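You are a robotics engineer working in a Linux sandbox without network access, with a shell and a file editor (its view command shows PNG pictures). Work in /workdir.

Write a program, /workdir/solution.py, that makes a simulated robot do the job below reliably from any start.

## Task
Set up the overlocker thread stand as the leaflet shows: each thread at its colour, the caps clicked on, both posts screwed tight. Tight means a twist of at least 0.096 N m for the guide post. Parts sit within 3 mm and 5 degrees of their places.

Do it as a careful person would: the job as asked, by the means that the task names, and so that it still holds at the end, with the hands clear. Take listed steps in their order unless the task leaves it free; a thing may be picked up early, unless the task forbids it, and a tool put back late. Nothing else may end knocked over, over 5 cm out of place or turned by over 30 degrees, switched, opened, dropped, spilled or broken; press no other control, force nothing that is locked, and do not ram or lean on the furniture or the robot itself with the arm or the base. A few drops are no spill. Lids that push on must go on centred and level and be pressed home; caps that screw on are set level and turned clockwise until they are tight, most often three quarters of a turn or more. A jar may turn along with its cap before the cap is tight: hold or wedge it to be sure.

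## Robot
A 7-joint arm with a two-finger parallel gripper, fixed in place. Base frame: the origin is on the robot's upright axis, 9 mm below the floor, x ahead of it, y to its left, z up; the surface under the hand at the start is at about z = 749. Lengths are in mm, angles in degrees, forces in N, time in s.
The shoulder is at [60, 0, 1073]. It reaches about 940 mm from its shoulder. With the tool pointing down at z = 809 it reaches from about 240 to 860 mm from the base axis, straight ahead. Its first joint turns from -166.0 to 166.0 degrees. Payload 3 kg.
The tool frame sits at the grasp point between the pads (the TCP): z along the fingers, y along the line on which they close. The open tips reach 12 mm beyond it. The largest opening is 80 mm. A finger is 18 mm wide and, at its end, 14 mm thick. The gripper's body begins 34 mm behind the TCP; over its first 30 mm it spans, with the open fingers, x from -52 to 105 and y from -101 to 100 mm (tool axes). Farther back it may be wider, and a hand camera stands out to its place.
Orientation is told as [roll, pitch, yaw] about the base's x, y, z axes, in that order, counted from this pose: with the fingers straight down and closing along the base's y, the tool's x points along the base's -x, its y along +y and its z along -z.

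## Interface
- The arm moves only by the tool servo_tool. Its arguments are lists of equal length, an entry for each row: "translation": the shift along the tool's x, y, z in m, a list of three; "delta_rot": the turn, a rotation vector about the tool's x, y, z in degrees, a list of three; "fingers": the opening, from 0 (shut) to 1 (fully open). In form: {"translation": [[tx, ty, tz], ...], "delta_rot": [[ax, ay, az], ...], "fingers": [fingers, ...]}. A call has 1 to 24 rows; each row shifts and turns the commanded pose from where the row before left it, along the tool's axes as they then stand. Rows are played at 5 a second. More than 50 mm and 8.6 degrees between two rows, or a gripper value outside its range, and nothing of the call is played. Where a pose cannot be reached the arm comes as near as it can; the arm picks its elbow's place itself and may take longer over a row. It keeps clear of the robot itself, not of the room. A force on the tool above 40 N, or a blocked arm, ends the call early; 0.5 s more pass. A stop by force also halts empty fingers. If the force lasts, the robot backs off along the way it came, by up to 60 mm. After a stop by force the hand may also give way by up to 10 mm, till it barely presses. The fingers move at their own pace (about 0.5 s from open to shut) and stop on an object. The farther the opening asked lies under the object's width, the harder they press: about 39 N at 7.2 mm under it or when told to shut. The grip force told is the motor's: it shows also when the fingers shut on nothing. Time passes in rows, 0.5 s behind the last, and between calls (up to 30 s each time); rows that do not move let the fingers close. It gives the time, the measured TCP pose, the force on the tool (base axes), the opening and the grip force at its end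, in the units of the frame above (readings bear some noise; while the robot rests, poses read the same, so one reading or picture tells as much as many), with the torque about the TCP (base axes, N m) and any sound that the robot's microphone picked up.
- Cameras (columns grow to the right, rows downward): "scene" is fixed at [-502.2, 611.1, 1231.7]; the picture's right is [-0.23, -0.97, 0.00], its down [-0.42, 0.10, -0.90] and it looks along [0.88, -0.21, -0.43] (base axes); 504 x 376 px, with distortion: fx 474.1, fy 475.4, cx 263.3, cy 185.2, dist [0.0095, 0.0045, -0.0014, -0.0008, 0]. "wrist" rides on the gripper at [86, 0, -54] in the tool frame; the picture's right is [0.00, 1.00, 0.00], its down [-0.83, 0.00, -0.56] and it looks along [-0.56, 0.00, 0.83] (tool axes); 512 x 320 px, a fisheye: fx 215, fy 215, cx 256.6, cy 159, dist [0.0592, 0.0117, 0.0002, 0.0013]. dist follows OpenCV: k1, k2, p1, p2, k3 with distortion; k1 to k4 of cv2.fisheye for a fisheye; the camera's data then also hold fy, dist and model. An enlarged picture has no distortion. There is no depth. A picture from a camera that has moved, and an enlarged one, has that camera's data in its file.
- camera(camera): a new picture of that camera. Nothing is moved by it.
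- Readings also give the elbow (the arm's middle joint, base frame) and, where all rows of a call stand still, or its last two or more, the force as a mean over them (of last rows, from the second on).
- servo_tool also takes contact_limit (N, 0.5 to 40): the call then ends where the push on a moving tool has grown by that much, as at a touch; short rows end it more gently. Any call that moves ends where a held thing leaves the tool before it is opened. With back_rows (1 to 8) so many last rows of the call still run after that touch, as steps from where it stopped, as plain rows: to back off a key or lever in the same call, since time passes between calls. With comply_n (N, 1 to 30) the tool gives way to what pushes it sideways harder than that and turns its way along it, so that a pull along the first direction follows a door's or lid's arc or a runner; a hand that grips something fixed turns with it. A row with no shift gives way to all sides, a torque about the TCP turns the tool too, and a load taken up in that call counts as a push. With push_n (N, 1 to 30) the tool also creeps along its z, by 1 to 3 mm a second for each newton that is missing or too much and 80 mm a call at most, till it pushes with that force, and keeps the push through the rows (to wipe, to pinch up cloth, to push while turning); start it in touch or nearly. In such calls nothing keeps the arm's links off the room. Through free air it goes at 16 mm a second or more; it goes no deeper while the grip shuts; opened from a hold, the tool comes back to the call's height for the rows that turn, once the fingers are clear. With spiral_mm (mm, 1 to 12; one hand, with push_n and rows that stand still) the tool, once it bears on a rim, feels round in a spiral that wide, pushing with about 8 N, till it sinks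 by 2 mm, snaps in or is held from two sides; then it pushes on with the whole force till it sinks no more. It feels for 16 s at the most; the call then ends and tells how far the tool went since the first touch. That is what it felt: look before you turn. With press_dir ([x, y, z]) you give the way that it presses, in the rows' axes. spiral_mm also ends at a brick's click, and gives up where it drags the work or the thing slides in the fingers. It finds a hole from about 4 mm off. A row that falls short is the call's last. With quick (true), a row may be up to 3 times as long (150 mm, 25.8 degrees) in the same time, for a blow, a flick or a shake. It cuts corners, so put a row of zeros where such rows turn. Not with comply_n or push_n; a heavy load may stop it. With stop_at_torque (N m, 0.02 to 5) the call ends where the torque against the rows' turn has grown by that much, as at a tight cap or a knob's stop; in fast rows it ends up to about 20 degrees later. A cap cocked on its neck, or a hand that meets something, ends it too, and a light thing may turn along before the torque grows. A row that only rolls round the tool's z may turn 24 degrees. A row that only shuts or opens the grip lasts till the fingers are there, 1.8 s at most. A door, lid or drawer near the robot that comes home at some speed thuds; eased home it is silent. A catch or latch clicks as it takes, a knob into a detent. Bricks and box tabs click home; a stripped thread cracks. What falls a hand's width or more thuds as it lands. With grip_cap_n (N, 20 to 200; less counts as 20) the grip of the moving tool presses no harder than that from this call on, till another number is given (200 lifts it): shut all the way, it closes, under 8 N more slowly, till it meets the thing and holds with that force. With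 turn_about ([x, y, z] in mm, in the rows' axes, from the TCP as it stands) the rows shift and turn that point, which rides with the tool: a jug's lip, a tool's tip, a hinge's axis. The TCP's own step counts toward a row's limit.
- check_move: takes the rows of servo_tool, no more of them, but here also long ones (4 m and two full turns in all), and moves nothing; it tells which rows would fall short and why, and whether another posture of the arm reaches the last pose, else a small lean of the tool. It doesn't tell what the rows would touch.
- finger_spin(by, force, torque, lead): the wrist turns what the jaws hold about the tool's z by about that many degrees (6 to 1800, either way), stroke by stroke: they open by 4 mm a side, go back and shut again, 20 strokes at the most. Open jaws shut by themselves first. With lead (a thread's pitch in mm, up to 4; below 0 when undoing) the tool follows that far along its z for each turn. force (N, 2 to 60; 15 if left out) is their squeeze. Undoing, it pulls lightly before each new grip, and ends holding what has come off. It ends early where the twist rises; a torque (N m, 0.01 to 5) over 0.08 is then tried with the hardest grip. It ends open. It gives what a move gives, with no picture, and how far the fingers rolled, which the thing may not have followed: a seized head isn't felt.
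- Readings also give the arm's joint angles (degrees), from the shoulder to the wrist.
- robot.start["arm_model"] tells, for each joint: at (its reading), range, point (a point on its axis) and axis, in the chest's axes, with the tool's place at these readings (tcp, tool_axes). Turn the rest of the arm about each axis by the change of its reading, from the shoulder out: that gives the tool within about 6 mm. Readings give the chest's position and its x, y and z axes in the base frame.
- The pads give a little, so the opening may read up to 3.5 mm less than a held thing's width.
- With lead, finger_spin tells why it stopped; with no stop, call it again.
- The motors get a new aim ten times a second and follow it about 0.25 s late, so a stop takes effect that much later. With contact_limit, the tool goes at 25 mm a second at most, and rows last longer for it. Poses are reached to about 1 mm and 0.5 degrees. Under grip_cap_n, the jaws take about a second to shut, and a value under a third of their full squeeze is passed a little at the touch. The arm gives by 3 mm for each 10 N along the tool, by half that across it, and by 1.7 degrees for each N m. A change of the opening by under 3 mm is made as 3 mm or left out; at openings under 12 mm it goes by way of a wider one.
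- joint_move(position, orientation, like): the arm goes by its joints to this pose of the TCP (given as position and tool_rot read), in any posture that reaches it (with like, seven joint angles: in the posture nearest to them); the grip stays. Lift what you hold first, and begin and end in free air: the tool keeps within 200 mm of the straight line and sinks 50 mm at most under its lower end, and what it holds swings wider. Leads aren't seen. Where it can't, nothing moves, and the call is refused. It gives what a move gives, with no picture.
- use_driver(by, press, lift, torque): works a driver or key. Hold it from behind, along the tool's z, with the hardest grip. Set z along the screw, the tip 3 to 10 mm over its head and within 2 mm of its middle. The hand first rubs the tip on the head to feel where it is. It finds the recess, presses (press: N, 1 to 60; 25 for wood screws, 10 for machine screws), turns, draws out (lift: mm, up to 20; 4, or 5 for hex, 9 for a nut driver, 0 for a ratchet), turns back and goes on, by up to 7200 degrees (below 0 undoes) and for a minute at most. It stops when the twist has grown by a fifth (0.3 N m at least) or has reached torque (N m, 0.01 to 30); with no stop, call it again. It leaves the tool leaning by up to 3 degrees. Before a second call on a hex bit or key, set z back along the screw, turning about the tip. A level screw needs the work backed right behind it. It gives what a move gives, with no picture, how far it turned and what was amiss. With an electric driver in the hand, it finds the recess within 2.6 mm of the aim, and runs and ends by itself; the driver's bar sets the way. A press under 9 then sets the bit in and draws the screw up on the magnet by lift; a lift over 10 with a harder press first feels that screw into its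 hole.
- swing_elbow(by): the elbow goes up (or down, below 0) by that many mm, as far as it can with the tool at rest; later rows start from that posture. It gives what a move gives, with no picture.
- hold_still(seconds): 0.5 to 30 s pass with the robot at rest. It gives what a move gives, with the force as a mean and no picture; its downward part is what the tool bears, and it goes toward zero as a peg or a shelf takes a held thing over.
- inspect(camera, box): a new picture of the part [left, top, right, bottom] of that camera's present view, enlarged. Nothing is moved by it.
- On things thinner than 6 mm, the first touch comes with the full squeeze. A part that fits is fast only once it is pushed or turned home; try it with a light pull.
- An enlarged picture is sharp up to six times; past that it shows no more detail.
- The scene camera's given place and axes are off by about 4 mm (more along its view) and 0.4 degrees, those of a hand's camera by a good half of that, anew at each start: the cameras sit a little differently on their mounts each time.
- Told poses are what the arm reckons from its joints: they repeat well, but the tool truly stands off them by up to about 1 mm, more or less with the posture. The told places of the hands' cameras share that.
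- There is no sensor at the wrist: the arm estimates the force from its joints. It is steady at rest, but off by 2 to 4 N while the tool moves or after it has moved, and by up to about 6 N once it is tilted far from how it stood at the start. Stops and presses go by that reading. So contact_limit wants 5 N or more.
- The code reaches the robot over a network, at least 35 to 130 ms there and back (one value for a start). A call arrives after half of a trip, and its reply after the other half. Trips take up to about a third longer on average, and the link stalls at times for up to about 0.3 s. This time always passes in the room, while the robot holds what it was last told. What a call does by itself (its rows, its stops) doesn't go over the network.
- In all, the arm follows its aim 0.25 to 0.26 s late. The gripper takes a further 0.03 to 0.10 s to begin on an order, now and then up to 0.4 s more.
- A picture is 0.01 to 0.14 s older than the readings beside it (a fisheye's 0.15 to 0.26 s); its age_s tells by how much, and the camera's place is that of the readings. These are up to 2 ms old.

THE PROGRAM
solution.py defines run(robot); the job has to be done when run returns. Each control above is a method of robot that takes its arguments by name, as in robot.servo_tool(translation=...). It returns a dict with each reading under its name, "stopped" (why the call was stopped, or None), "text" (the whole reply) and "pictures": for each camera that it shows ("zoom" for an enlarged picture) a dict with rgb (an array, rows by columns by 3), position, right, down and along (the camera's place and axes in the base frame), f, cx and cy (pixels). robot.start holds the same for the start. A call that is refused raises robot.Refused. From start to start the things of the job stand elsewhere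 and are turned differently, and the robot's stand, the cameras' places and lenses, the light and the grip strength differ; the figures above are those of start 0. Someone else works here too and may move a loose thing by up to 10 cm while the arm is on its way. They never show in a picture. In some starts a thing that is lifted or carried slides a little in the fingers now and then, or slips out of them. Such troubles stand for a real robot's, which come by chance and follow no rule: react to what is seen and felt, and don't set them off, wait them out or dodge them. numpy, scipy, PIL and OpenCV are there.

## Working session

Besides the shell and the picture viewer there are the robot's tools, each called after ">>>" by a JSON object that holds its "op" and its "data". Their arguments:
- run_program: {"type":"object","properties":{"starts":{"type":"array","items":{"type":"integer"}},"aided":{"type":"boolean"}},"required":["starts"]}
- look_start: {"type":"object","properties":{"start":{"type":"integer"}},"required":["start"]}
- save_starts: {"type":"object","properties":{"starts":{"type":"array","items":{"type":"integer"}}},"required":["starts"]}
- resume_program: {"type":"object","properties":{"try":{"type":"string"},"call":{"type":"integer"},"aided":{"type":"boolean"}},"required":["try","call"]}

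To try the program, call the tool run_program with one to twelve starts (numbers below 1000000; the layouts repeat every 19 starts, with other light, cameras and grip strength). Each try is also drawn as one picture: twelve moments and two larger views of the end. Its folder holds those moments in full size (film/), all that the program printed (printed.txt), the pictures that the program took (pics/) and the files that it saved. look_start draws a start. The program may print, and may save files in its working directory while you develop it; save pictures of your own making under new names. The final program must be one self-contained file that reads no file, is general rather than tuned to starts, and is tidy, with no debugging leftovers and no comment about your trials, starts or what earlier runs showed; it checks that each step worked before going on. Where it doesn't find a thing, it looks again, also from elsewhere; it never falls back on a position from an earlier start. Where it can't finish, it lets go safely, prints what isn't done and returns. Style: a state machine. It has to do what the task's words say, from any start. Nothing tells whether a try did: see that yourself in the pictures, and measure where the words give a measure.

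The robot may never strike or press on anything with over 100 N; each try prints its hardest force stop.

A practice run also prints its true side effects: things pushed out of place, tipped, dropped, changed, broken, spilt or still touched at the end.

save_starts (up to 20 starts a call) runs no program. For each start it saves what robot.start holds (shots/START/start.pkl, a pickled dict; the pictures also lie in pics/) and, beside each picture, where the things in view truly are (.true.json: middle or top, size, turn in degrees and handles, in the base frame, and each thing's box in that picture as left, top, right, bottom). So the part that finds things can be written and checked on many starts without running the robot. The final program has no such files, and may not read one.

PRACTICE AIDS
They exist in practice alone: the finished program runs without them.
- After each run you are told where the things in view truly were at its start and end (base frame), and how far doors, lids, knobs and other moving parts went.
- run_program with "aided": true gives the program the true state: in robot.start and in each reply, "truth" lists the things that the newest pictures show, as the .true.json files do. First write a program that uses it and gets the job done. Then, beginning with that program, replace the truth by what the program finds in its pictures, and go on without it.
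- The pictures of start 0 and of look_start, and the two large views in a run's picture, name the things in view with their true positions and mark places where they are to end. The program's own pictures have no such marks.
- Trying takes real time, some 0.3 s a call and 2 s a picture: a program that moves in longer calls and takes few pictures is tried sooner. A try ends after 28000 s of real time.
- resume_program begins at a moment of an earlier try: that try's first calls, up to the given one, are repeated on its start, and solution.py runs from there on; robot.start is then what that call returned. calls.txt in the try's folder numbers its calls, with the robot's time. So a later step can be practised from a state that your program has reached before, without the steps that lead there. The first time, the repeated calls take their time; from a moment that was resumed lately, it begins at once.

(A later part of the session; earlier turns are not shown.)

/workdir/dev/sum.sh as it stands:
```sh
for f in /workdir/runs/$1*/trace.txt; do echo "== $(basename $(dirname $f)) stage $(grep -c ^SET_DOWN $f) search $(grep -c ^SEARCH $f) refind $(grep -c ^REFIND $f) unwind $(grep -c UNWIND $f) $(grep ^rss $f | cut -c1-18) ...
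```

>>> {"op": "run_program", "data": {"starts": [35,37,20,23,34], "aided": true}}

```text
start 35: the program ran to its end; ended at 2156 s after 1130 calls; force stops 0; side effects: none; picture: runs/023_start35/film.png
truly, at the start (base frame, mm): thread stand foot middle [396.0, 505.0, 813.0], turned 55.0 degrees; grey centring cone middle [564.0, 368.0, 772.0], turned 28.0 degrees; overlocker cone middle [312.0, 749.0, 801.0], turned -32.0 degrees; grey centring cone middle [715.0, 321.0, 772.0], turned -111.0 degrees; overlocker cone middle [229.0, 672.0, 801.0], turned -48.0 degrees; grey centring cone middle [628.0, 264.0, 772.0], turned -150.0 degrees; overlocker cone middle [325.0, 644.0, 801.0], turned 23.0 degrees; grey centring cone middle [661.0, 212.0, 769.0], turned 25.0 degrees; overlocker cone middle [89.0, 703.0, 801.0], turned -52.0 degrees; thread guide bar middle [494.0, 240.0, 767.0], turned -46.0 degrees; white spindle cap middle [200.0, 789.0, 763.0], turned 153.0 degrees; white spindle cap middle [132.0, 653.0, 763.0], turned -48.0 degrees; white spindle cap middle [153.0, 611.0, 763.0], turned -66.0 degrees; white spindle cap middle [262.0, 592.0, 763.0], turned -66.0 degrees; guide post middle [595.0, 406.0, 850.0], turned -46.0 degrees; guide post middle [664.0, 334.0, 850.0], turned -46.0 degrees
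truly, at the end (base frame, mm): thread stand foot middle [396.0, 505.0, 813.0], turned 55.0 degrees; overlocker cone middle [345.0, 422.0, 813.0], turned -87.0 degrees; overlocker cone middle [382.0, 475.0, 813.0], turned -15.0 degrees; overlocker cone middle [419.0, 529.0, 813.0], turned -106.0 degrees; overlocker cone middle [457.0, 583.0, 813.0], turned -148.0 degrees; thread guide bar middle [494.0, 240.0, 767.0], turned -46.0 degrees; white spindle cap middle [419.0, 530.0, 872.0], turned -54.0 degrees; white spindle cap middle [172.0, 859.0, 762.0], turned 96.0 degrees; white spindle cap middle [382.0, 475.0, 872.0], turned -33.0 degrees; white spindle cap middle [344.0, 421.0, 872.0], turned 66.0 degrees; guide post middle [595.0, 406.0, 850.0], turned -46.0 degrees; guide post middle [664.0, 334.0, 850.0], turned -46.0 degrees; folded blue t-shirt middle [-109.0, 1009.0, 779.0], turned -46.0 degrees; folded blue t-shirt middle [-105.0, 1019.0, 758.0], turned -49.0 degrees; yellow t-shirt middle [161.0, 1095.0, 780.0], its own corners (two of the hem, then the upper outer ends) [[216.0, 1152.0, 749.0], [169.0, 1097.0, 749.0], [58.0, 1134.0, 749.0], [253.0, 1076.0, 749.0]], the middle of its top edge [84.0, 1055.0, 753.0], 20% lying open; parts board middle [318.0, 684.0, 772.0], turned -67.0 degrees
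Stopping: too many attempts failed.
Not done: cap, guide post, guide post, guide bar

start 37: the program ran to its end; ended at 891 s after 460 calls; force stops 0; side effects: none; picture: runs/023_start37/film.png
truly, at the start (base frame, mm): thread stand foot middle [561.0, 206.0, 812.0], turned -78.0 degrees; grey centring cone middle [631.0, -25.0, 771.0], turned -159.0 degrees; overlocker cone middle [543.0, 624.0, 801.0], turned 44.0 degrees; grey centring cone middle [587.0, 33.0, 769.0], turned 160.0 degrees; overlocker cone middle [461.0, 486.0, 801.0], turned -73.0 degrees; grey centring cone middle [699.0, 23.0, 771.0], turned -97.0 degrees; overlocker cone middle [557.0, 462.0, 801.0], turned -73.0 degrees; grey centring cone middle [582.0, -232.0, 768.0], turned 105.0 degrees; overlocker cone middle [432.0, 582.0, 801.0], turned -73.0 degrees; thread guide bar middle [490.0, -105.0, 767.0], turned -86.0 degrees; white spindle cap middle [371.0, 571.0, 763.0], turned 46.0 degrees; white spindle cap middle [365.0, 511.0, 763.0], turned -73.0 degrees; white spindle cap middle [382.0, 455.0, 763.0], turned -73.0 degrees; white spindle cap middle [387.0, 374.0, 763.0], turned 74.0 degrees; guide post middle [673.0, -41.0, 849.0], turned -86.0 degrees; guide post middle [681.0, -141.0, 849.0], turned -86.0 degrees
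truly, at the end (base frame, mm): thread stand foot middle [561.0, 206.0, 812.0], turned -78.0 degrees; grey centring cone middle [562.0, 172.0, 783.0], turned 133.0 degrees; overlocker cone middle [543.0, 624.0, 801.0], turned 44.0 degrees; grey centring cone middle [549.0, 237.0, 783.0], turned 152.0 degrees; overlocker cone middle [461.0, 486.0, 801.0], turned -73.0 degrees; grey centring cone middle [465.0, 110.0, 760.0], turned 48.0 degrees; overlocker cone middle [557.0, 462.0, 801.0], turned -73.0 degrees; grey centring cone middle [536.0, 302.0, 783.0], turned 145.0 degrees; overlocker cone middle [432.0, 582.0, 801.0], turned -73.0 degrees; thread guide bar middle [490.0, -105.0, 767.0], turned -86.0 degrees; white spindle cap middle [371.0, 571.0, 763.0], turned 46.0 degrees; white spindle cap middle [365.0, 511.0, 763.0], turned -73.0 degrees; white spindle cap middle [382.0, 455.0, 763.0], turned -73.0 degrees; white spindle cap middle [387.0, 374.0, 763.0], turned 74.0 degrees; guide post middle [673.0, -41.0, 849.0], turned -86.0 degrees; guide post middle [681.0, -141.0, 849.0], turned -86.0 degrees
Stopping: too many attempts failed.
Not done: centring cone, yellow thread, green thread, red thread, blue

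start 20: the program ran to its end; ended at 900 s after 542 calls; force stops 1, the hardest at 40 N; side effects: cones blue on the floor; picture: runs/023_start20/film.png
truly, at the start (base frame, mm): thread stand foot middle [346.0, 393.0, 807.0], turned 92.0 degrees; grey centring cone middle [582.0, 199.0, 766.0], turned -49.0 degrees; overlocker cone middle [150.0, 689.0, 795.0], turned -40.0 degrees; grey centring cone middle [682.0, 306.0, 766.0], turned -156.0 degrees; overlocker cone middle [134.0, 592.0, 795.0], turned -40.0 degrees; grey centring cone middle [663.0, 165.0, 766.0], turned -21.0 degrees; overlocker cone middle [225.0, 574.0, 795.0], turned -154.0 degrees; grey centring cone middle [719.0, 221.0, 766.0], turned -133.0 degrees; overlocker cone middle [-11.0, 731.0, 766.0], turned 28.0 degrees; thread guide bar middle [533.0, 149.0, 761.0], turned -42.0 degrees; white spindle cap middle [-47.0, 540.0, 751.0], turned -117.0 degrees; white spindle cap middle [54.0, 584.0, 757.0], turned 133.0 degrees; white spindle cap middle [123.0, 499.0, 757.0], turned -1.0 degrees; white spindle cap middle [100.0, 421.0, 751.0], turned -77.0 degrees; guide post middle [622.0, 322.0, 844.0], turned -42.0 degrees; guide post middle [696.0, 255.0, 844.0], turned -42.0 degrees
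truly, at the end (base frame, mm): thread stand foot middle [346.0, 393.0, 807.0], turned 92.0 degrees; overlocker cone middle [355.0, 295.0, 807.0], turned -31.0 degrees; grey centring cone middle [348.0, 492.0, 778.0], turned -77.0 degrees; overlocker cone middle [352.0, 359.0, 807.0], turned -114.0 degrees; overlocker cone middle [350.0, 425.0, 807.0], turned 115.0 degrees; thread guide bar middle [533.0, 149.0, 761.0], turned -42.0 degrees; white spindle cap middle [-47.0, 540.0, 751.0], turned -117.0 degrees; white spindle cap middle [54.0, 584.0, 757.0], turned 133.0 degrees; white spindle cap middle [123.0, 499.0, 757.0], turned -1.0 degrees; white spindle cap middle [100.0, 421.0, 751.0], turned -77.0 degrees; guide post middle [622.0, 322.0, 844.0], turned -42.0 degrees; guide post middle [724.0, 84.0, 838.0], turned 120.0 degrees; yellow t-shirt middle [11.0, 961.0, 774.0], its own corners (two of the hem, then the upper outer ends) [[57.0, 1026.0, 743.0], [19.0, 964.0, 743.0], [-96.0, 983.0, 743.0], [106.0, 956.0, 743.0]], the middle of its top edge [-58.0, 909.0, 747.0], 20% lying open; parts board middle [120.0, 610.0, 751.0], turned -40.0 degrees; folded blue t-shirt middle [-241.0, 833.0, 773.0], turned -37.0 degrees; folded blue t-shirt middle [-238.0, 843.0, 752.0], turned -40.0 degrees
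Stopping: the blue thread is nowhere to be seen.
Not done: blue thread, cap, cap, cap, cap, guide post, guide post, gui

start 23: the program ran to its end; ended at 2064 s after 1081 calls; force stops 0; side effects: none; picture: runs/023_start23/film.png
truly, at the start (base frame, mm): thread stand foot middle [400.0, 393.0, 798.0], turned 17.0 degrees; grey centring cone middle [547.0, 324.0, 755.0], turned -54.0 degrees; overlocker cone middle [236.0, 729.0, 787.0], turned 139.0 degrees; grey centring cone middle [595.0, 154.0, 757.0], turned -172.0 degrees; overlocker cone middle [287.0, 572.0, 787.0], turned -175.0 degrees; grey centring cone middle [713.0, 151.0, 757.0], turned 21.0 degrees; overlocker cone middle [324.0, 676.0, 787.0], turned 134.0 degrees; grey centring cone middle [612.0, 350.0, 757.0], turned -64.0 degrees; overlocker cone middle [58.0, 717.0, 757.0], turned -128.0 degrees; thread guide bar middle [521.0, 124.0, 753.0], turned -48.0 degrees; white spindle cap middle [70.0, 629.0, 747.0], turned 149.0 degrees; white spindle cap middle [130.0, 567.0, 749.0], turned -133.0 degrees; white spindle cap middle [237.0, 630.0, 749.0], turned 49.0 degrees; white spindle cap middle [204.0, 520.0, 749.0], turned -122.0 degrees; guide post middle [628.0, 286.0, 835.0], turned -48.0 degrees; guide post middle [694.0, 211.0, 835.0], turned -48.0 degrees
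truly, at the end (base frame, mm): thread stand foot middle [400.0, 394.0, 798.0], turned 16.0 degrees; overlocker cone middle [307.0, 361.0, 799.0], turned 39.0 degrees; overlocker cone middle [371.0, 380.0, 799.0], turned -77.0 degrees; overlocker cone middle [433.0, 400.0, 799.0], turned 168.0 degrees; overlocker cone middle [496.0, 417.0, 799.0], turned -86.0 degrees; thread guide bar middle [394.0, 414.0, 937.0], turned 17.0 degrees; white spindle cap middle [306.0, 361.0, 857.0], turned -118.0 degrees; white spindle cap middle [370.0, 380.0, 857.0], turned 122.0 degrees; white spindle cap middle [433.0, 398.0, 857.0], turned 161.0 degrees; white spindle cap middle [496.0, 417.0, 857.0], turned -102.0 degrees; guide post middle [324.0, 419.0, 847.0], turned -28.0 degrees; guide post middle [450.0, 457.0, 848.0], turned -72.0 degrees; leaflet middle [632.0, 621.0, 866.0], turned -49.0 degrees; parts board middle [597.0, 191.0, 744.0], turned -48.0 degrees
The thread stand is set up.

start 34: the program ran to its end; ended at 1877 s after 1001 calls; force stops 0; side effects: none; picture: runs/023_start34/film.png
truly, at the start (base frame, mm): thread stand foot middle [487.0, 503.0, 806.0], turned -53.0 degrees; grey centring cone middle [841.0, 260.0, 764.0], turned -13.0 degrees; overlocker cone middle [291.0, 566.0, 795.0], turned 48.0 degrees; grey centring cone middle [635.0, 367.0, 765.0], turned -151.0 degrees; overlocker cone middle [241.0, 623.0, 795.0], turned -39.0 degrees; grey centring cone middle [739.0, 283.0, 765.0], turned 109.0 degrees; overlocker cone middle [333.0, 658.0, 795.0], turned -39.0 degrees; grey centring cone middle [799.0, 193.0, 762.0], turned -36.0 degrees; overlocker cone middle [48.0, 729.0, 766.0], turned -131.0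 degrees; thread guide bar middle [622.0, 192.0, 761.0], turned -39.0 degrees; white spindle cap middle [96.0, 678.0, 756.0], turned 137.0 degrees; white spindle cap middle [198.0, 673.0, 757.0], turned -15.0 degrees; white spindle cap middle [183.0, 521.0, 757.0], turned 178.0 degrees; white spindle cap middle [238.0, 516.0, 757.0], turned -39.0 degrees; guide post middle [701.0, 369.0, 843.0], turned -39.0 degrees; guide post middle [779.0, 306.0, 843.0], turned -39.0 degrees
truly, at the end (base frame, mm): thread stand foot middle [487.0, 503.0, 806.0], turned -53.0 degrees; overlocker cone middle [425.0, 579.0, 807.0], turned -64.0 degrees; overlocker cone middle [462.0, 527.0, 807.0], turned -12.0 degrees; overlocker cone middle [503.0, 473.0, 807.0], turned 33.0 degrees; overlocker cone middle [543.0, 421.0, 807.0], turned -172.0 degrees; thread guide bar middle [622.0, 191.0, 761.0], turned -39.0 degrees; white spindle cap middle [502.0, 474.0, 865.0], turned 14.0 degrees; white spindle cap middle [463.0, 526.0, 865.0], turned -176.0 degrees; white spindle cap middle [542.0, 421.0, 865.0], turned 5.0 degrees; white spindle cap middle [423.0, 579.0, 865.0], turned -175.0 degrees; guide post middle [484.0, 583.0, 856.0], turned -61.0 degrees; guide post middle [669.0, 528.0, 750.0], turned -138.0 degrees; leaflet middle [730.0, 617.0, 874.0], turned -47.0 degrees; parts board middle [686.0, 271.0, 752.0], turned -39.0 degrees
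Stopping: too many attempts failed.
Not done: guide post, guide bar
```

```bash
cd /workdir && cat > dev/sum2.sh <<'E'
sh /workdir/dev/sum.sh $1 ${2:-90} | awk '{k=$0; sub(/^[0-9]+:/,"",k); if(k!=p) print; else printf "+"; p=k}'
E
sh dev/sum2.sh 023
```

```text
== 023_start20 stage 2 search 2 refind 0 unwind 0 rss 296 cpu 158.77
20:!! carry: test drop at 16/20
152:   STOP stopped in row 8: the force on the tool passed its limit at 40 N (the readings
196:!! carry: test drop at 25/34
== 023_start23 stage 5 search 7 refind 0 unwind 1 rss 302 cpu 361.49
77:!! carry: test drop at 1/18
148:!! carry: test drop at 4/33
257:!! carry: test drop at 8/16
268:!! pick: the fingers met something on their way down
341:!! carry: test drop at 20/27
470:!! carry: test drop at 7/24
505:!! carry: test drop at 8/27
== 023_start34 stage 3 search 6 refind 0 unwind 1 rss 294 cpu 369.65
63:!! carry: test drop at 20/30
160:!! carry: test drop at 12/17
242:!! carry: test drop at 6/19
321:!! carry: test drop at 8/32
453:!! carry: test drop at 13/20
470:!! coax: the hand cannot get at the guide post
++++++== 023_start35 stage 1 search 11 refind 0 unwind 1 rss 299 cpu 917.70
41:!! carry: test drop at 20/28
172:!! carry: test drop at 12/24
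240:!! carry: test drop at 20/23
342:!! carry: stopped in row 11: the held thing left the tool; the commanded pose is now t
344:!! recover: stopped in row 1: the held thing left the tool; the commanded pose is now 
== 023_start37 stage 1 search 4 refind 0 unwind 0 rss 296 cpu 221.36
40:!! carry: stopped in row 8: the held thing left the tool; the commanded pose is now the
190:!! carry: test drop at 10/20
```

```bash
cd /workdir && ls && ls runs | tail -20 && wc -l src/*.py && cat dev/sum2.sh && sh dev/sum2.sh 023 | head -150
```

```text
dev
mont.py
pics
runs
shots
solution.py
src
start0
017_start53
017_start55
018_start24
018_start25
018_start26
018_start46
018_start48
019_start11
019_start13
019_start31
019_start33
019_start9
020_start33
021_start33
022_start9
023_start20
023_start23
023_start34
023_start35
023_start37
  199 src/a_geom.py
   62 src/b_parts.py
  294 src/c_vision.py
  335 src/d_search.py
  195 src/e_arm.py
  254 src/f_room.py
  125 src/g_world.py
  596 src/h_job.py
 2060 total
sh /workdir/dev/sum.sh $1 ${2:-90} | awk '{k=$0; sub(/^[0-9]+:/,"",k); if(k!=p) print; else printf "+"; p=k}'
== 023_start20 stage 2 search 2 refind 0 unwind 0 rss 296 cpu 158.77
20:!! carry: test drop at 16/20
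152:   STOP stopped in row 8: the force on the tool passed its limit at 40 N (the readings
196:!! carry: test drop at 25/34
== 023_start23 stage 5 search 7 refind 0 unwind 1 rss 302 cpu 361.49
77:!! carry: test drop at 1/18
148:!! carry: test drop at 4/33
257:!! carry: test drop at 8/16
268:!! pick: the fingers met something on their way down
341:!! carry: test drop at 20/27
470:!! carry: test drop at 7/24
505:!! carry: test drop at 8/27
== 023_start34 stage 3 search 6 refind 0 unwind 1 rss 294 cpu 369.65
63:!! carry: test drop at 20/30
160:!! carry: test drop at 12/17
242:!! carry: test drop at 6/19
321:!! carry: test drop at 8/32
453:!! carry: test drop at 13/20
470:!! coax: the hand cannot get at the guide post
++++++== 023_start35 stage 1 search 11 refind 0 unwind 1 rss 299 cpu 917.70
41:!! carry: test drop at 20/28
172:!! carry: test drop at 12/24
240:!! carry: test drop at 20/23
342:!! carry: stopped in row 11: the held thing left the tool; the commanded pose is now t
344:!! recover: stopped in row 1: the held thing left the tool; the commanded pose is now 
== 023_start37 stage 1 search 4 refind 0 unwind 0 rss 296 cpu 221.36
40:!! carry: stopped in row 8: the held thing left the tool; the commanded pose is now the
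190:!! carry: test drop at 10/20
```

```bash
cd /workdir && cat src/a_geom.py src/b_parts.py src/c_vision.py
```

```text
"""Sets up an overlocker thread stand: centring cones, threads, caps, posts, guide bar.

Parts are found by fitting their outlines to enlarged pictures of the wrist camera.
Poses are 4 x 4 matrices in the base frame; lengths are in mm, angles in degrees.
"""
import collections
import contextlib
import copy
import itertools
import re

import cv2
import numpy as np
from scipy.optimize import least_squares
from scipy.spatial import cKDTree
from scipy.spatial.transform import Rotation

# ---------------------------------------------------------------- geometry

EX, EY, EZ = np.eye(3)
norm = np.linalg.norm
inv = np.linalg.inv


def unit(v):
    return v / np.maximum(norm(v, axis=-1, keepdims=True), 1e-9)


def rot(vector):
    return Rotation.from_rotvec(np.asarray(vector, float), degrees=True).as_matrix()


def rotvec(matrix):
    return Rotation.from_matrix(matrix[:3, :3]).as_rotvec(degrees=True)


def frame(axes=None, origin=(0, 0, 0)):
    pose = np.eye(4)
    if axes is not None:
        pose[:3, :3] = axes[:3, :3]
    pose[:3, 3] = origin
    return pose


def shift(vector):
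    return frame(None, vector)


def turn(vector):
    return frame(rot(vector))


def apply(pose, points):
    return np.asarray(points, float) @ pose[:3, :3].T + pose[:3, 3]


def angle(a, b):
    return np.degrees(np.arccos(np.clip(unit(a) @ unit(b), -1, 1)))


def bearing(v):
    return np.degrees(np.arctan2(v[1], v[0]))


def heading(degrees):
    a = np.radians(degrees)
    return np.stack([np.cos(a), np.sin(a), np.zeros_like(a)], -1)


def swing(a, b):
    """The smallest rotation that takes direction a to direction b."""
    axis = np.cross(a, b)
    return rot(unit(axis if norm(axis) > 1e-9 else EX) * angle(a, b))


def apart(a, b):
    """How unlike two poses are, a degree counting as 2 mm."""
    return norm((b - a)[:3, 3]) + 2 * norm(rotvec(inv(a) @ b))


def height_of(pose):
    return pose[2, 3]


def at_height(pose, height):
    return shift((height - height_of(pose)) * EZ) @ pose


def box_skin(boxes, spacing):
    """Points on the faces of boxes, each given by two corners."""
    skins = []
    for low, high in np.array(boxes, float):
        ticks = [np.linspace(a, b, int(np.ceil((b - a) / spacing)) + 1) for a, b in zip(low, high)]
        points = np.stack(np.meshgrid(*ticks), -1).reshape(-1, 3)
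        skins.append(points[((points == low) | (points == high)).any(1)])
    return np.vstack(skins)


def grid(half, step, first=EX, second=EY):
    ticks = step * np.arange(-int(half / step), int(half / step) + 1)
    return (ticks[:, None, None] * first + ticks[:, None] * second).reshape(-1, 3)


# ---------------------------------------------------------------- shapes


class Lathe:
    """A solid of revolution about z from (radius, height) pairs; one pair makes a flat ring.

    The pairs listed in rings show as edges, those in faint only from close by,
    and those in soft only where they are part of the silhouette.
    """

    def __init__(self, profile, at=(0, 0), rings=None, count=32, faint=(), soft=()):
        self.r, self.z = np.array(profile, float).T
        self.at = np.array([at[0], at[1], 0.0])
        self.rings = range(len(profile)) if rings is None else rings
        self.count, self.faint, self.soft = count, faint, soft

    def edges(self, eye):
        eye = eye - self.at
        round_ = heading(bearing(eye) + (np.arange(self.count) + 0.5) * 360 / self.count)
        for i in (*self.rings, *self.soft, *(self.faint if norm(eye) < 300 else ())):
            out = round_
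            if i in self.soft:
                dr, dz = np.diff([self.r[i - 1:i + 2], self.z[i - 1:i + 2]])
                facing = dz * (out @ eye - self.r[i])[:, None] - dr * (eye[2] - self.z[i])
                out = out[facing.prod(1) < 0]
            yield self.at + self.r[i] * out + self.z[i] * EZ, out[:, [1, 0, 2]] * [-1, 1, 0]
        for r, z, dr, dz in zip(self.r, self.z, np.diff(self.r), np.diff(self.z)):
            if dz < 5:
                continue
            cos = (r + dr / dz * (eye[2] - z)) / max(norm(eye[:2]), 1e-6)
            t = np.linspace(0.08, 0.92, int(np.clip(round(dz / 3), 3, 16)))[:, None]
            for side in (-1, 1) if abs(cos) < 1 else ():
                out = heading(bearing(eye) + side * np.degrees(np.arccos(cos)))
                yield (self.at + (r + t * dr) * out + (z + t * dz) * EZ,
                       np.tile(unit(dr * out + dz * EZ), (len(t), 1)))

    def holds(self, points, grow):
        z = points[..., 2]
        radius = np.hypot(points[..., 0] - self.at[0], points[..., 1] - self.at[1])
        return ((z > self.z[0] - grow) & (z < self.z[-1] + grow)
                & (radius < np.interp(z, self.z, self.r) + grow))

    def skin(self):
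        for z in np.linspace(self.z[0], self.z[-1], int(np.ptp(self.z) / 4) + 2):
            r = np.interp(z, self.z, self.r)
            yield self.at + z * EZ + r * heading(np.linspace(0, 360, int(1.6 * r) + 3, endpoint=False))


class Block:
    """A box between two corners."""

    def __init__(self, low, high, drawn=True):
        self.box = np.array([low, high], float)
        self.drawn = drawn

    def lines(self, spacing):
        for axis, a, b in itertools.product(range(3), (0, 1), (0, 1)):
            low, high = self.box[:, axis]
            count = int((high - low) / spacing) + 3
            points = np.empty((count, 3))
            points[:, axis] = low + (high - low) * (np.arange(count) + 0.5) / count
            points[:, axis - 1], points[:, axis - 2] = self.box[a, axis - 1], self.box[b, axis - 2]
            yield points, np.tile(np.eye(3)[axis], (count, 1))

    def edges(self, eye):
        return self.lines(9) if self.drawn else ()

    def holds(self, points, grow):
        return ((points > self.box[0] - grow) & (points < self.box[1] + grow)).all(-1)

    def skin(self):
        yield box_skin([self.box], 4)


class Shape:
    """A rigid thing made of solids."""

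    RAY = np.array([0.6, 1.2, 2, 3, 4.5, 6.5, 9, 12, 16, 21, 27, 35, 45, 60, 80, 110, 150])

    def __init__(self, *solids):
        self.solids = solids
        self.skin = np.vstack([points for solid in solids for points in solid.skin()])
        self.height = self.skin[:, 2].max()
        self.middle = self.height / 2 * EZ
        self.reach = norm(self.skin - self.middle, axis=1).max()

    def holds(self, points, grow):
        return np.any([solid.holds(points, grow) for solid in self.solids], 0)

    def outline(self, eye):
        """Points and tangents of the edges seen from eye, all in the thing's own frame."""
        edges = [edge for solid in self.solids for edge in solid.edges(eye)]
        points, tangents = (np.vstack(column) for column in zip(*edges))
        rays = points[:, None] + self.RAY[:, None] * unit(eye - points)[:, None]
        seen = ~self.holds(rays, -0.03).any(1)
        return points[seen], tangents[seen]


# ---------------------------------------------------------------- the kit

TABLE_ABOUT = 749.0
COLOURS = ("yellow", "green", "red", "blue")
SPINDLE_X = 66.0 * (np.arange(4) - 1.5)
STUD_X = (-66.0, 66.0)
DOT_Y, STUD_Y = -42.0, 51.0
PLATE, SPINDLE, CAP_SEAT, STUD, POST_SHOULDER = 18.0, 112.0, 96.3, 12.0, 180.0

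# The foot's frame lies on top of its plate, in the middle of the row of spindles.
FOOT = Shape(
    *[Lathe([(8.7, 0)], (x, DOT_Y), count=24) for x in SPINDLE_X],
    *[Lathe([(2.92, 0), (2.92, 110), (1.5, SPINDLE)], (x, 0), [2], 8) for x in SPINDLE_X],
    *[Lathe([(2.94, 0), (2.94, 11), (2, STUD)], (x, STUD_Y), [0, 2], 10) for x in STUD_X],
    Block((-136.7, -56.1, -17.4), (136.7, 66.1, -1.5)))
CENTRING = Shape(Lathe([(15.4, 0), (10.95, 36)]),
                 Lathe([(3.35, 36)], count=12), Lathe([(3.6, 0)], count=12))
THREAD = Shape(
    Lathe([(22.9, 6), (27.1, 11), (21.2, 83.4), (17.95, 88.1)], rings=[0, 3], soft=[1, 2]),
    Lathe([(18.4, 0), (17.8, 6)], count=20), Lathe([(16.1, 0)], count=12),
    Lathe([(9.9, 88.1), (9.8, 95)], count=24), Lathe([(7.57, 95)], count=16))
CAP = Shape(Lathe([(12.9, 0), (13.93, 1), (13.93, 17), (11.95, 19)], rings=[1, 2], faint=[3]),
            Lathe([(3.5, 0)], count=12))
POST = Shape(
    Lathe([(7.93, 0), (7.93, 50), (7.93, 145.3)], rings=[0], count=16),
    Lathe([(8.5, 145.3), (8.5, POST_SHOULDER)], count=16),
    Lathe([(2.93, POST_SHOULDER), (2.93, 190.5), (1.5, 192)], rings=[2], count=8))
BAR = Shape(
    Block((-108, -9, 0), (108, 9, 11)),
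    *[Lathe([(3.55, 11)], (x, 0), count=16) for x in STUD_X],
    *[Lathe([(7.26, 4), (7.26, 7.2)], (x, -STUD_Y), count=16) for x in SPINDLE_X],
    *[Lathe([(3.75, 7.2)], (x, -STUD_Y), count=8) for x in SPINDLE_X],
    *[Block((x - 1, -44, 4.5), (x + 1, -9, 6.5), drawn=False) for x in SPINDLE_X])
# The leaflet's z is the normal of its printed face and its y runs up that face.
LEAFLET = Shape(Block((-235, 0, -8), (235, 315, 0)))

# ---------------------------------------------------------------- the hand

DOWN = np.diag([-1.0, 1.0, -1.0])
MOUNT = frame(np.array([[0, 1, 0], [-0.82667, 0, -0.56269], [-0.56269, 0, 0.82667]]).T,
              (85.2, 0.4, -54.2))
WIDE, FINGERTIP = 80.0, 12.0
HAND_BODY = [
    ((-20, -103, -105), (20, 103, -36)), ((-31, -40, -105), (31, 40, -85)),
    ((-53, -47, -99), (-30, 47, -55)), ((20, -7, -102), (55, 7, -76)),
    ((55, -7, -90), (80, 7, -62)), ((72, -14, -84), (110, 14, -45)),
    ((-46, -46, -210), (46, 46, -100)), ((0, -85, -145), (85, 0, -98)),
    ((-10, 40, -125), (10, 112, -80))]


def finger_boxes(gap):
    half = gap / 2
    one = np.array([((-9, half, -9), (9, half + 14, FINGERTIP)),
                    ((-10, half + 8, -18), (10, half + 21, -7)),
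                    ((-11, half + 13, -38), (11, half + 27, -16))])
    return np.vstack([one, np.sort(one * [1, -1, 1], axis=1)])


def hand_boxes(gap):
    return np.vstack([finger_boxes(gap), HAND_BODY])


# ---------------------------------------------------------------- pictures

GRAIN = np.float32(1 / 64)      # large maps are kept as small integers, in steps of this size


class View:
    """A picture of the wrist camera, with the pose and opening of the hand that took it."""

    def __init__(self, picture, gap, mount):
        self.rgb = np.asarray(picture["rgb"])
        self.f = picture["f"]
        self.centre = np.array([picture["cx"], picture["cy"]])
        self.fisheye = picture["dist"] if picture.get("model") == "fisheye" else None
        axes = np.array([picture["right"], picture["down"], picture["along"]]).T
        self.tool = frame(rot(rotvec(axes)), picture["position"]) @ inv(MOUNT)
        self.gap = gap
        self.cache = {}
        self.remount(mount)

    def remount(self, mount):
        self.camera = self.tool @ mount
        self.eye = self.camera[:3, 3]
        self.cache.pop("open", None)

    def bend(self, theta):
        return theta * np.polyval([*self.fisheye[::-1], 1], theta ** 2)

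    def project(self, points):
        local = (points - self.eye) @ self.camera[:3, :3]
        if self.fisheye is None:
            return self.centre + self.f * local[..., :2] / np.maximum(local[..., 2:], 1)
        theta = np.arctan2(norm(local[..., :2], axis=-1, keepdims=True), local[..., 2:])
        return self.centre + self.f * self.bend(theta) * unit(local[..., :2])

    def rays(self, pixels):
        flat = (pixels - self.centre) / self.f
        radius = norm(flat, axis=-1, keepdims=True)
        theta = np.arctan(radius)
        if self.fisheye is not None:
            table = np.linspace(0, 1.6, 200)
            theta = np.interp(radius, self.bend(table), table)
        local = np.concatenate([unit(flat) * np.sin(theta), np.cos(theta)], -1)
        return local @ self.camera[:3, :3].T

    def ground(self, pixels, height):
        """Where the rays through pixels meet a level plane."""
        rays = self.rays(pixels)
        return self.eye + rays * (height - self.eye[2]) / np.minimum(rays[..., 2:], -0.05)

    def scale(self, point):
        """Pixels per mm at a point."""
        if self.fisheye is not None:
            return self.f / norm(point - self.eye)
        return self.f / max((point - self.eye) @ self.camera[:3, 2], 30)

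    def pick(self, image, pixels):
        """Nearest values of an image of this view's size; zero outside it."""
        x, y = np.moveaxis(np.rint(pixels).astype(int), -1, 0)
        inside = (x >= 0) & (y >= 0) & (x < image.shape[1]) & (y < image.shape[0])
        values = image[y * inside, x * inside]
        return values * inside.reshape(inside.shape + (1,) * (image.ndim - 2))

    def open_mask(self):
        """The pixels that the hand does not hide."""
        if "open" not in self.cache:
            mask = np.zeros(self.rgb.shape[:2], np.uint8)
            mask[3:-3, 3:-3] = 1
            for low, high in hand_boxes(self.gap)[:7]:
                corners = apply(self.tool, list(itertools.product(*zip(low - 1, high + 1))))
                hull = cv2.convexHull(self.project(corners).astype(np.int32))
                cv2.fillConvexPoly(mask, hull, 0)
            self.cache["open"] = mask > 0
        return self.cache["open"]

    def without(self, things):
        """This view with the given (shape, pose) pairs masked out, all but the foot's plate."""
        mask = self.open_mask().astype(np.uint8)
        for shape, pose in things:
            for solid in shape.solids[:-1] if shape is FOOT else shape.solids:
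                points = apply(pose, np.vstack(list(solid.skin())))
                points = points[(points - self.eye) @ self.camera[:3, 2] > 20]
                if len(points):
                    cv2.fillConvexPoly(mask, cv2.convexHull(np.int32(self.project(points))), 0)
        view = copy.copy(self)
        view.cache = {"open": cv2.erode(mask, np.ones((5, 5))) > 0}
        return view

    def shows(self, points):
        """Which points are in the picture, beside the fingers or between them."""
        pixels, local = self.project(points), apply(inv(self.tool), points)
        between = ((np.abs(local[..., 1]) < self.gap / 2 - 0.3) & (norm(local, axis=-1) < 34)
                   & ((pixels > 3) & (pixels < np.array(self.rgb.shape[1::-1]) - 4)).all(-1))
        return self.pick(self.open_mask(), pixels) | between

    def gradients(self, blur):
        """The colour gradients along x and y, in steps of GRAIN."""
        if blur not in self.cache:
            smooth = cv2.GaussianBlur(self.rgb.astype(np.float32), (0, 0), blur)
            gain = np.clip(150 / (cv2.blur(smooth.mean(2), (15, 15)) + 25), 1, 2)[..., None]
            gain *= np.hypot(blur, 1) / 32 / GRAIN
            self.cache[blur] = [np.int16(gain * cv2.Scharr(smooth, -1, dx, 1 - dx)) for dx in (1, 0)]
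        return self.cache[blur]

    def tint(self):
        """Log ratios red/green and green/blue, less the colour cast of the pale surfaces."""
        if "tint" not in self.cache:
            smooth = cv2.GaussianBlur(self.rgb.astype(np.float32), (0, 0), 0.8)
            tint = -np.diff(np.log(smooth + 10), axis=2)
            pale = (norm(tint, axis=2) < 0.3) & (smooth.min(2) > 70) & (smooth.min(2) < 245)
            self.cache["tint"] = tint - (np.median(tint[pale], 0) if pale.sum() > 500 else 0)
        return self.cache["tint"]

    def colour_mask(self, colour, gain=1.0):
        u, v = np.moveaxis(gain * self.tint(), 2, 0)
        if colour == "yellow":
            return (v - u > 0.4) & (v > 0.5) & (u > -0.25)
        if colour == "green":
            return (u < -0.3) & (v > -0.05)
        if colour == "red":
            return (u - v > 0.5) & (u > 0.55)
        return (v < -0.25) & (u < 0.1) & (u + v < -0.45)

    def blobs(self, colour, height, gains=(1.0, 3.0)):
        """Strong or pale patches of a colour as (place on a level plane, apparent width in mm)."""
        for gain in gains:
            mask = (self.colour_mask(colour, gain) & self.open_mask()).astype(np.uint8)
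            _, _, stats, centres = cv2.connectedComponentsWithStats(mask)
            for area, centre in zip(stats[1:, cv2.CC_STAT_AREA], centres[1:]):
                if area >= 20:
                    place = self.ground(centre, height)
                    yield place, 2 * np.sqrt(area / np.pi) / self.scale(place)


def hidden(points, eye, others, margin=0.7):
    """Which points lie behind any of the (shape, pose) pairs, as seen from eye."""
    result = np.zeros(len(points), bool)
    for shape, pose in others:
        local, origin = apply(inv(pose), points), apply(inv(pose), eye)
        way = unit(origin - local)
        nearest = ((shape.middle - local) * way).sum(1)
        miss = norm(local + nearest[:, None] * way - shape.middle, axis=1)
        near = (miss < shape.reach + 1) & (nearest > -shape.reach) & ~result
        if near.any():
            along = np.maximum(nearest[near, None] + np.arange(-shape.reach, shape.reach, 5), 6)
            rays = local[near, None] + along[..., None] * way[near, None]
            result[near] = shape.holds(rays, margin).any(1) | shape.holds(local[near], -1.5)
    return result


def visible_outline(shape, pose, view, others=()):
    points, tangents = shape.outline(apply(inv(pose), view.eye))
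    points, tangents = apply(pose, points), tangents @ pose[:3, :3].T
    seen = view.shows(points)
    seen[seen] = ~hidden(points[seen], view.eye, others, max(0.7, 1.5 / view.scale(pose[:3, 3])))
    return points[seen], tangents[seen], seen.mean()


def match_edges(view, points, tangents, reach):
    """Normals, offsets to the best edge within reach (pixels) and that edge's weight."""
    pixels = view.project(points)
    normals = unit(view.project(points + 0.1 * tangents) - pixels)[:, ::-1] * [1, -1]
    step = max(0.5, reach / 10)
    offsets = step * np.arange(-np.ceil(reach / step) - 1, np.ceil(reach / step) + 2)
    samples = (pixels[:, None] + offsets[:, None] * normals[:, None]).astype(np.float32)
    gx, gy = (GRAIN * cv2.remap(g, samples, None, cv2.INTER_CUBIC)
              for g in view.gradients(1.0 if step < 1.5 else 2.0))
    nx, ny = normals.T[:, :, None, None]
    across, along = norm(gx * nx + gy * ny, axis=2), norm(gx * ny - gy * nx, axis=2)
    before, peak, after = across[:, :-2], across[:, 1:-1], across[:, 2:]
    strength = np.clip((peak - 1.5 * along[:, 1:-1] - 1) / 4, 0, 1)
    strength *= (peak >= before) & (peak > after)
    merit = strength * peak ** 0.25 * np.exp(-(offsets[1:-1] / reach) ** 2)
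    best = np.arange(len(points)), merit.argmax(1)
    fine = 0.5 * (before - after)[best] / np.minimum((before + after - 2 * peak)[best], -1e-6)
    return normals, offsets[1:-1][best[1]] + step * np.clip(fine, -1, 1), strength[best]


def motion_rows(view, points, normals, pivot):
    """How far points move along their normals for each shift and turn of the pivot frame."""
    arms = points - pivot[:3, 3]
    moves = [*pivot[:3, :3].T, *(np.radians(np.cross(axis, arms)) for axis in pivot[:3, :3].T)]
    pixels = view.project(points)
    return np.stack([((view.project(points + 0.01 * move) - pixels) * normals).sum(1) * 100
                     for move in moves], 1)


def edge_terms(shape, pose, view, outline, reach):
    """Weighted edge misfits of an outline given in the thing's frame, within reach mm."""
    points, tangents = apply(pose, outline[0]), outline[1] @ pose[:3, :3].T
    pixels = max(reach * view.scale(apply(pose, shape.middle)), 1.5)
    normals, misfit, strength = match_edges(view, points, tangents, pixels)
    spread = pixels / 3
    return points, normals, misfit, np.sqrt(strength / (spread ** 2 + misfit ** 2))


def own_outlines(shape, pose, views, others):
    for view in views:
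        points, tangents, _ = visible_outline(shape, pose, view, others)
        if len(points) > 5:
            yield view, (apply(inv(pose), points), tangents @ pose[:3, :3])


LOOSE = (10, 10, 4, 15, 15, 15)
COARSE = (4, 3, 2, 1.2, 0.7)
FINE = (1.5, 0.9, 0.6)


def fit(shape, pose, views, reaches=COARSE, slack=LOOSE, others=(), pivot=None):
    """Moves a shape onto the pictures' edges; slack is its freedom along and about pivot."""
    pivot = shift(apply(pose, shape.middle)) if pivot is None else pivot
    start, moved, stiffness = inv(pivot) @ pose, np.zeros(6), 2 / np.array(slack)
    for reach in reaches:
        outlines = list(own_outlines(shape, pose, views, others))
        for _ in range(3):
            rows, sides = [np.diag(stiffness)], [-stiffness * moved]
            for view, outline in outlines:
                points, normals, misfit, weight = edge_terms(shape, pose, view, outline, reach)
                centre = pivot @ shift(moved[:3])
                rows.append(motion_rows(view, points, normals, centre) * weight[:, None])
                sides.append(misfit * weight)
            moved += np.linalg.lstsq(np.vstack(rows), np.concatenate(sides), rcond=None)[0]
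            pose = pivot @ frame(rot(moved[3:]), moved[:3]) @ start
    return pose


def support(shape, pose, views, others=(), least=0.25):
    """The share of a shape's visible outline that lies on edges; 0 if too little is in view."""
    hits = []
    for view in views:
        points, tangents, share = visible_outline(shape, pose, view, others)
        if share >= least:
            reach = max(0.45 * view.scale(apply(pose, shape.middle)), 1.0)
            hits.append(np.minimum(2 * match_edges(view, points, tangents, reach)[2], 1))
    return float(np.concatenate(hits).mean()) if hits else 0.0


def calibrate(mount, foot, views):
    """The camera mount and foot pose that best agree with the foot as fitted in each view."""
    marks = np.array([(x, y, z) for x in (-99, 99) for y, z in ((-42, 0), (51, 0), (0, 80))])
    seen = [(view.tool, apply(inv(view.camera) @ pose, marks)) for view, pose in views]

    def poses(x):
        return mount @ frame(rot(x[3:6]), x[:3]), foot @ frame(rot(x[9:]), x[6:9])

    def misfit(x):
        camera, stand = poses(x)
        gaps = [apply(tool @ camera, local) - apply(stand, marks) for tool, local in seen]
        return np.concatenate([np.ravel(gaps), 0.03 * x[:3], 0.3 * x[3:6]])

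    result = least_squares(misfit, np.zeros(12), loss="soft_l1", f_scale=0.3)
    return (*poses(result.x), float(np.median(np.abs(result.fun[:-6]))))


def colour_rows(view, height):
    """Level frames of rows of small patches in the kit's colour order, x from yellow to blue."""
    spots = [[place for place, width in view.blobs(colour, height) if 5 < width < 26]
             for colour in COLOURS]
    found = []
    for i, j in itertools.combinations(range(4), 2):
        for a, b in itertools.product(spots[i], spots[j]):
            pitch = (b - a) / (j - i)
            if abs(norm(pitch) - 66) > 7:
                continue
            count = sum(any(norm(a + (k - i) * pitch - c) < 7 for c in spots[k]) for k in range(4))
            middle = a + (1.5 - i) * pitch
            found.append((count + 0.1 * (j - i), frame(rot(bearing(pitch) * EZ), middle),
                          66 / norm(pitch)))
    rows = []
    for count, row, stretch in sorted(found, key=lambda item: -item[0]):
        if all(norm(row[:3, 3] - other[:3, 3]) > 15 for _, other, _ in rows):
            rows.append((int(count), row, stretch))
    return rows


def stereo_points(first, second):
    """Points in the room from the corners that two pictures, taken side by side, share."""
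    greys = [cv2.GaussianBlur(np.log(view.rgb.mean(2, dtype=np.float32) + 10), (0, 0), 0.8)
             for view in (first, second)]
    a, b = (np.clip(128 + 250 * (grey - cv2.GaussianBlur(grey, (0, 0), 12)), 0, 255).astype(np.uint8)
            for grey in greys)
    inner = cv2.erode(first.open_mask().astype(np.uint8), np.ones((21, 21)))
    here = cv2.goodFeaturesToTrack(a, 1200, 0.01, 5, mask=inner)
    if here is None:
        return np.zeros((0, 3))
    there, found, _ = cv2.calcOpticalFlowPyrLK(a, b, here, None, winSize=(15, 15), maxLevel=4)
    back, _, _ = cv2.calcOpticalFlowPyrLK(b, a, there, None, winSize=(15, 15), maxLevel=4)
    u, v = first.rays(here[:, 0]), second.rays(there[:, 0])
    base, normal = second.eye - first.eye, np.cross(u, v)
    depth = (np.cross(base, v) * normal).sum(1) / np.maximum((normal ** 2).sum(1), 1e-9)
    good = ((found[:, 0] > 0) & (norm(back - here, axis=2)[:, 0] < 0.3) & (depth > 100)
            & (np.abs((unit(np.cross(base, u)) * v).sum(1)) * first.f < 1.5))
    return (first.eye + depth[:, None] * u)[good]
```

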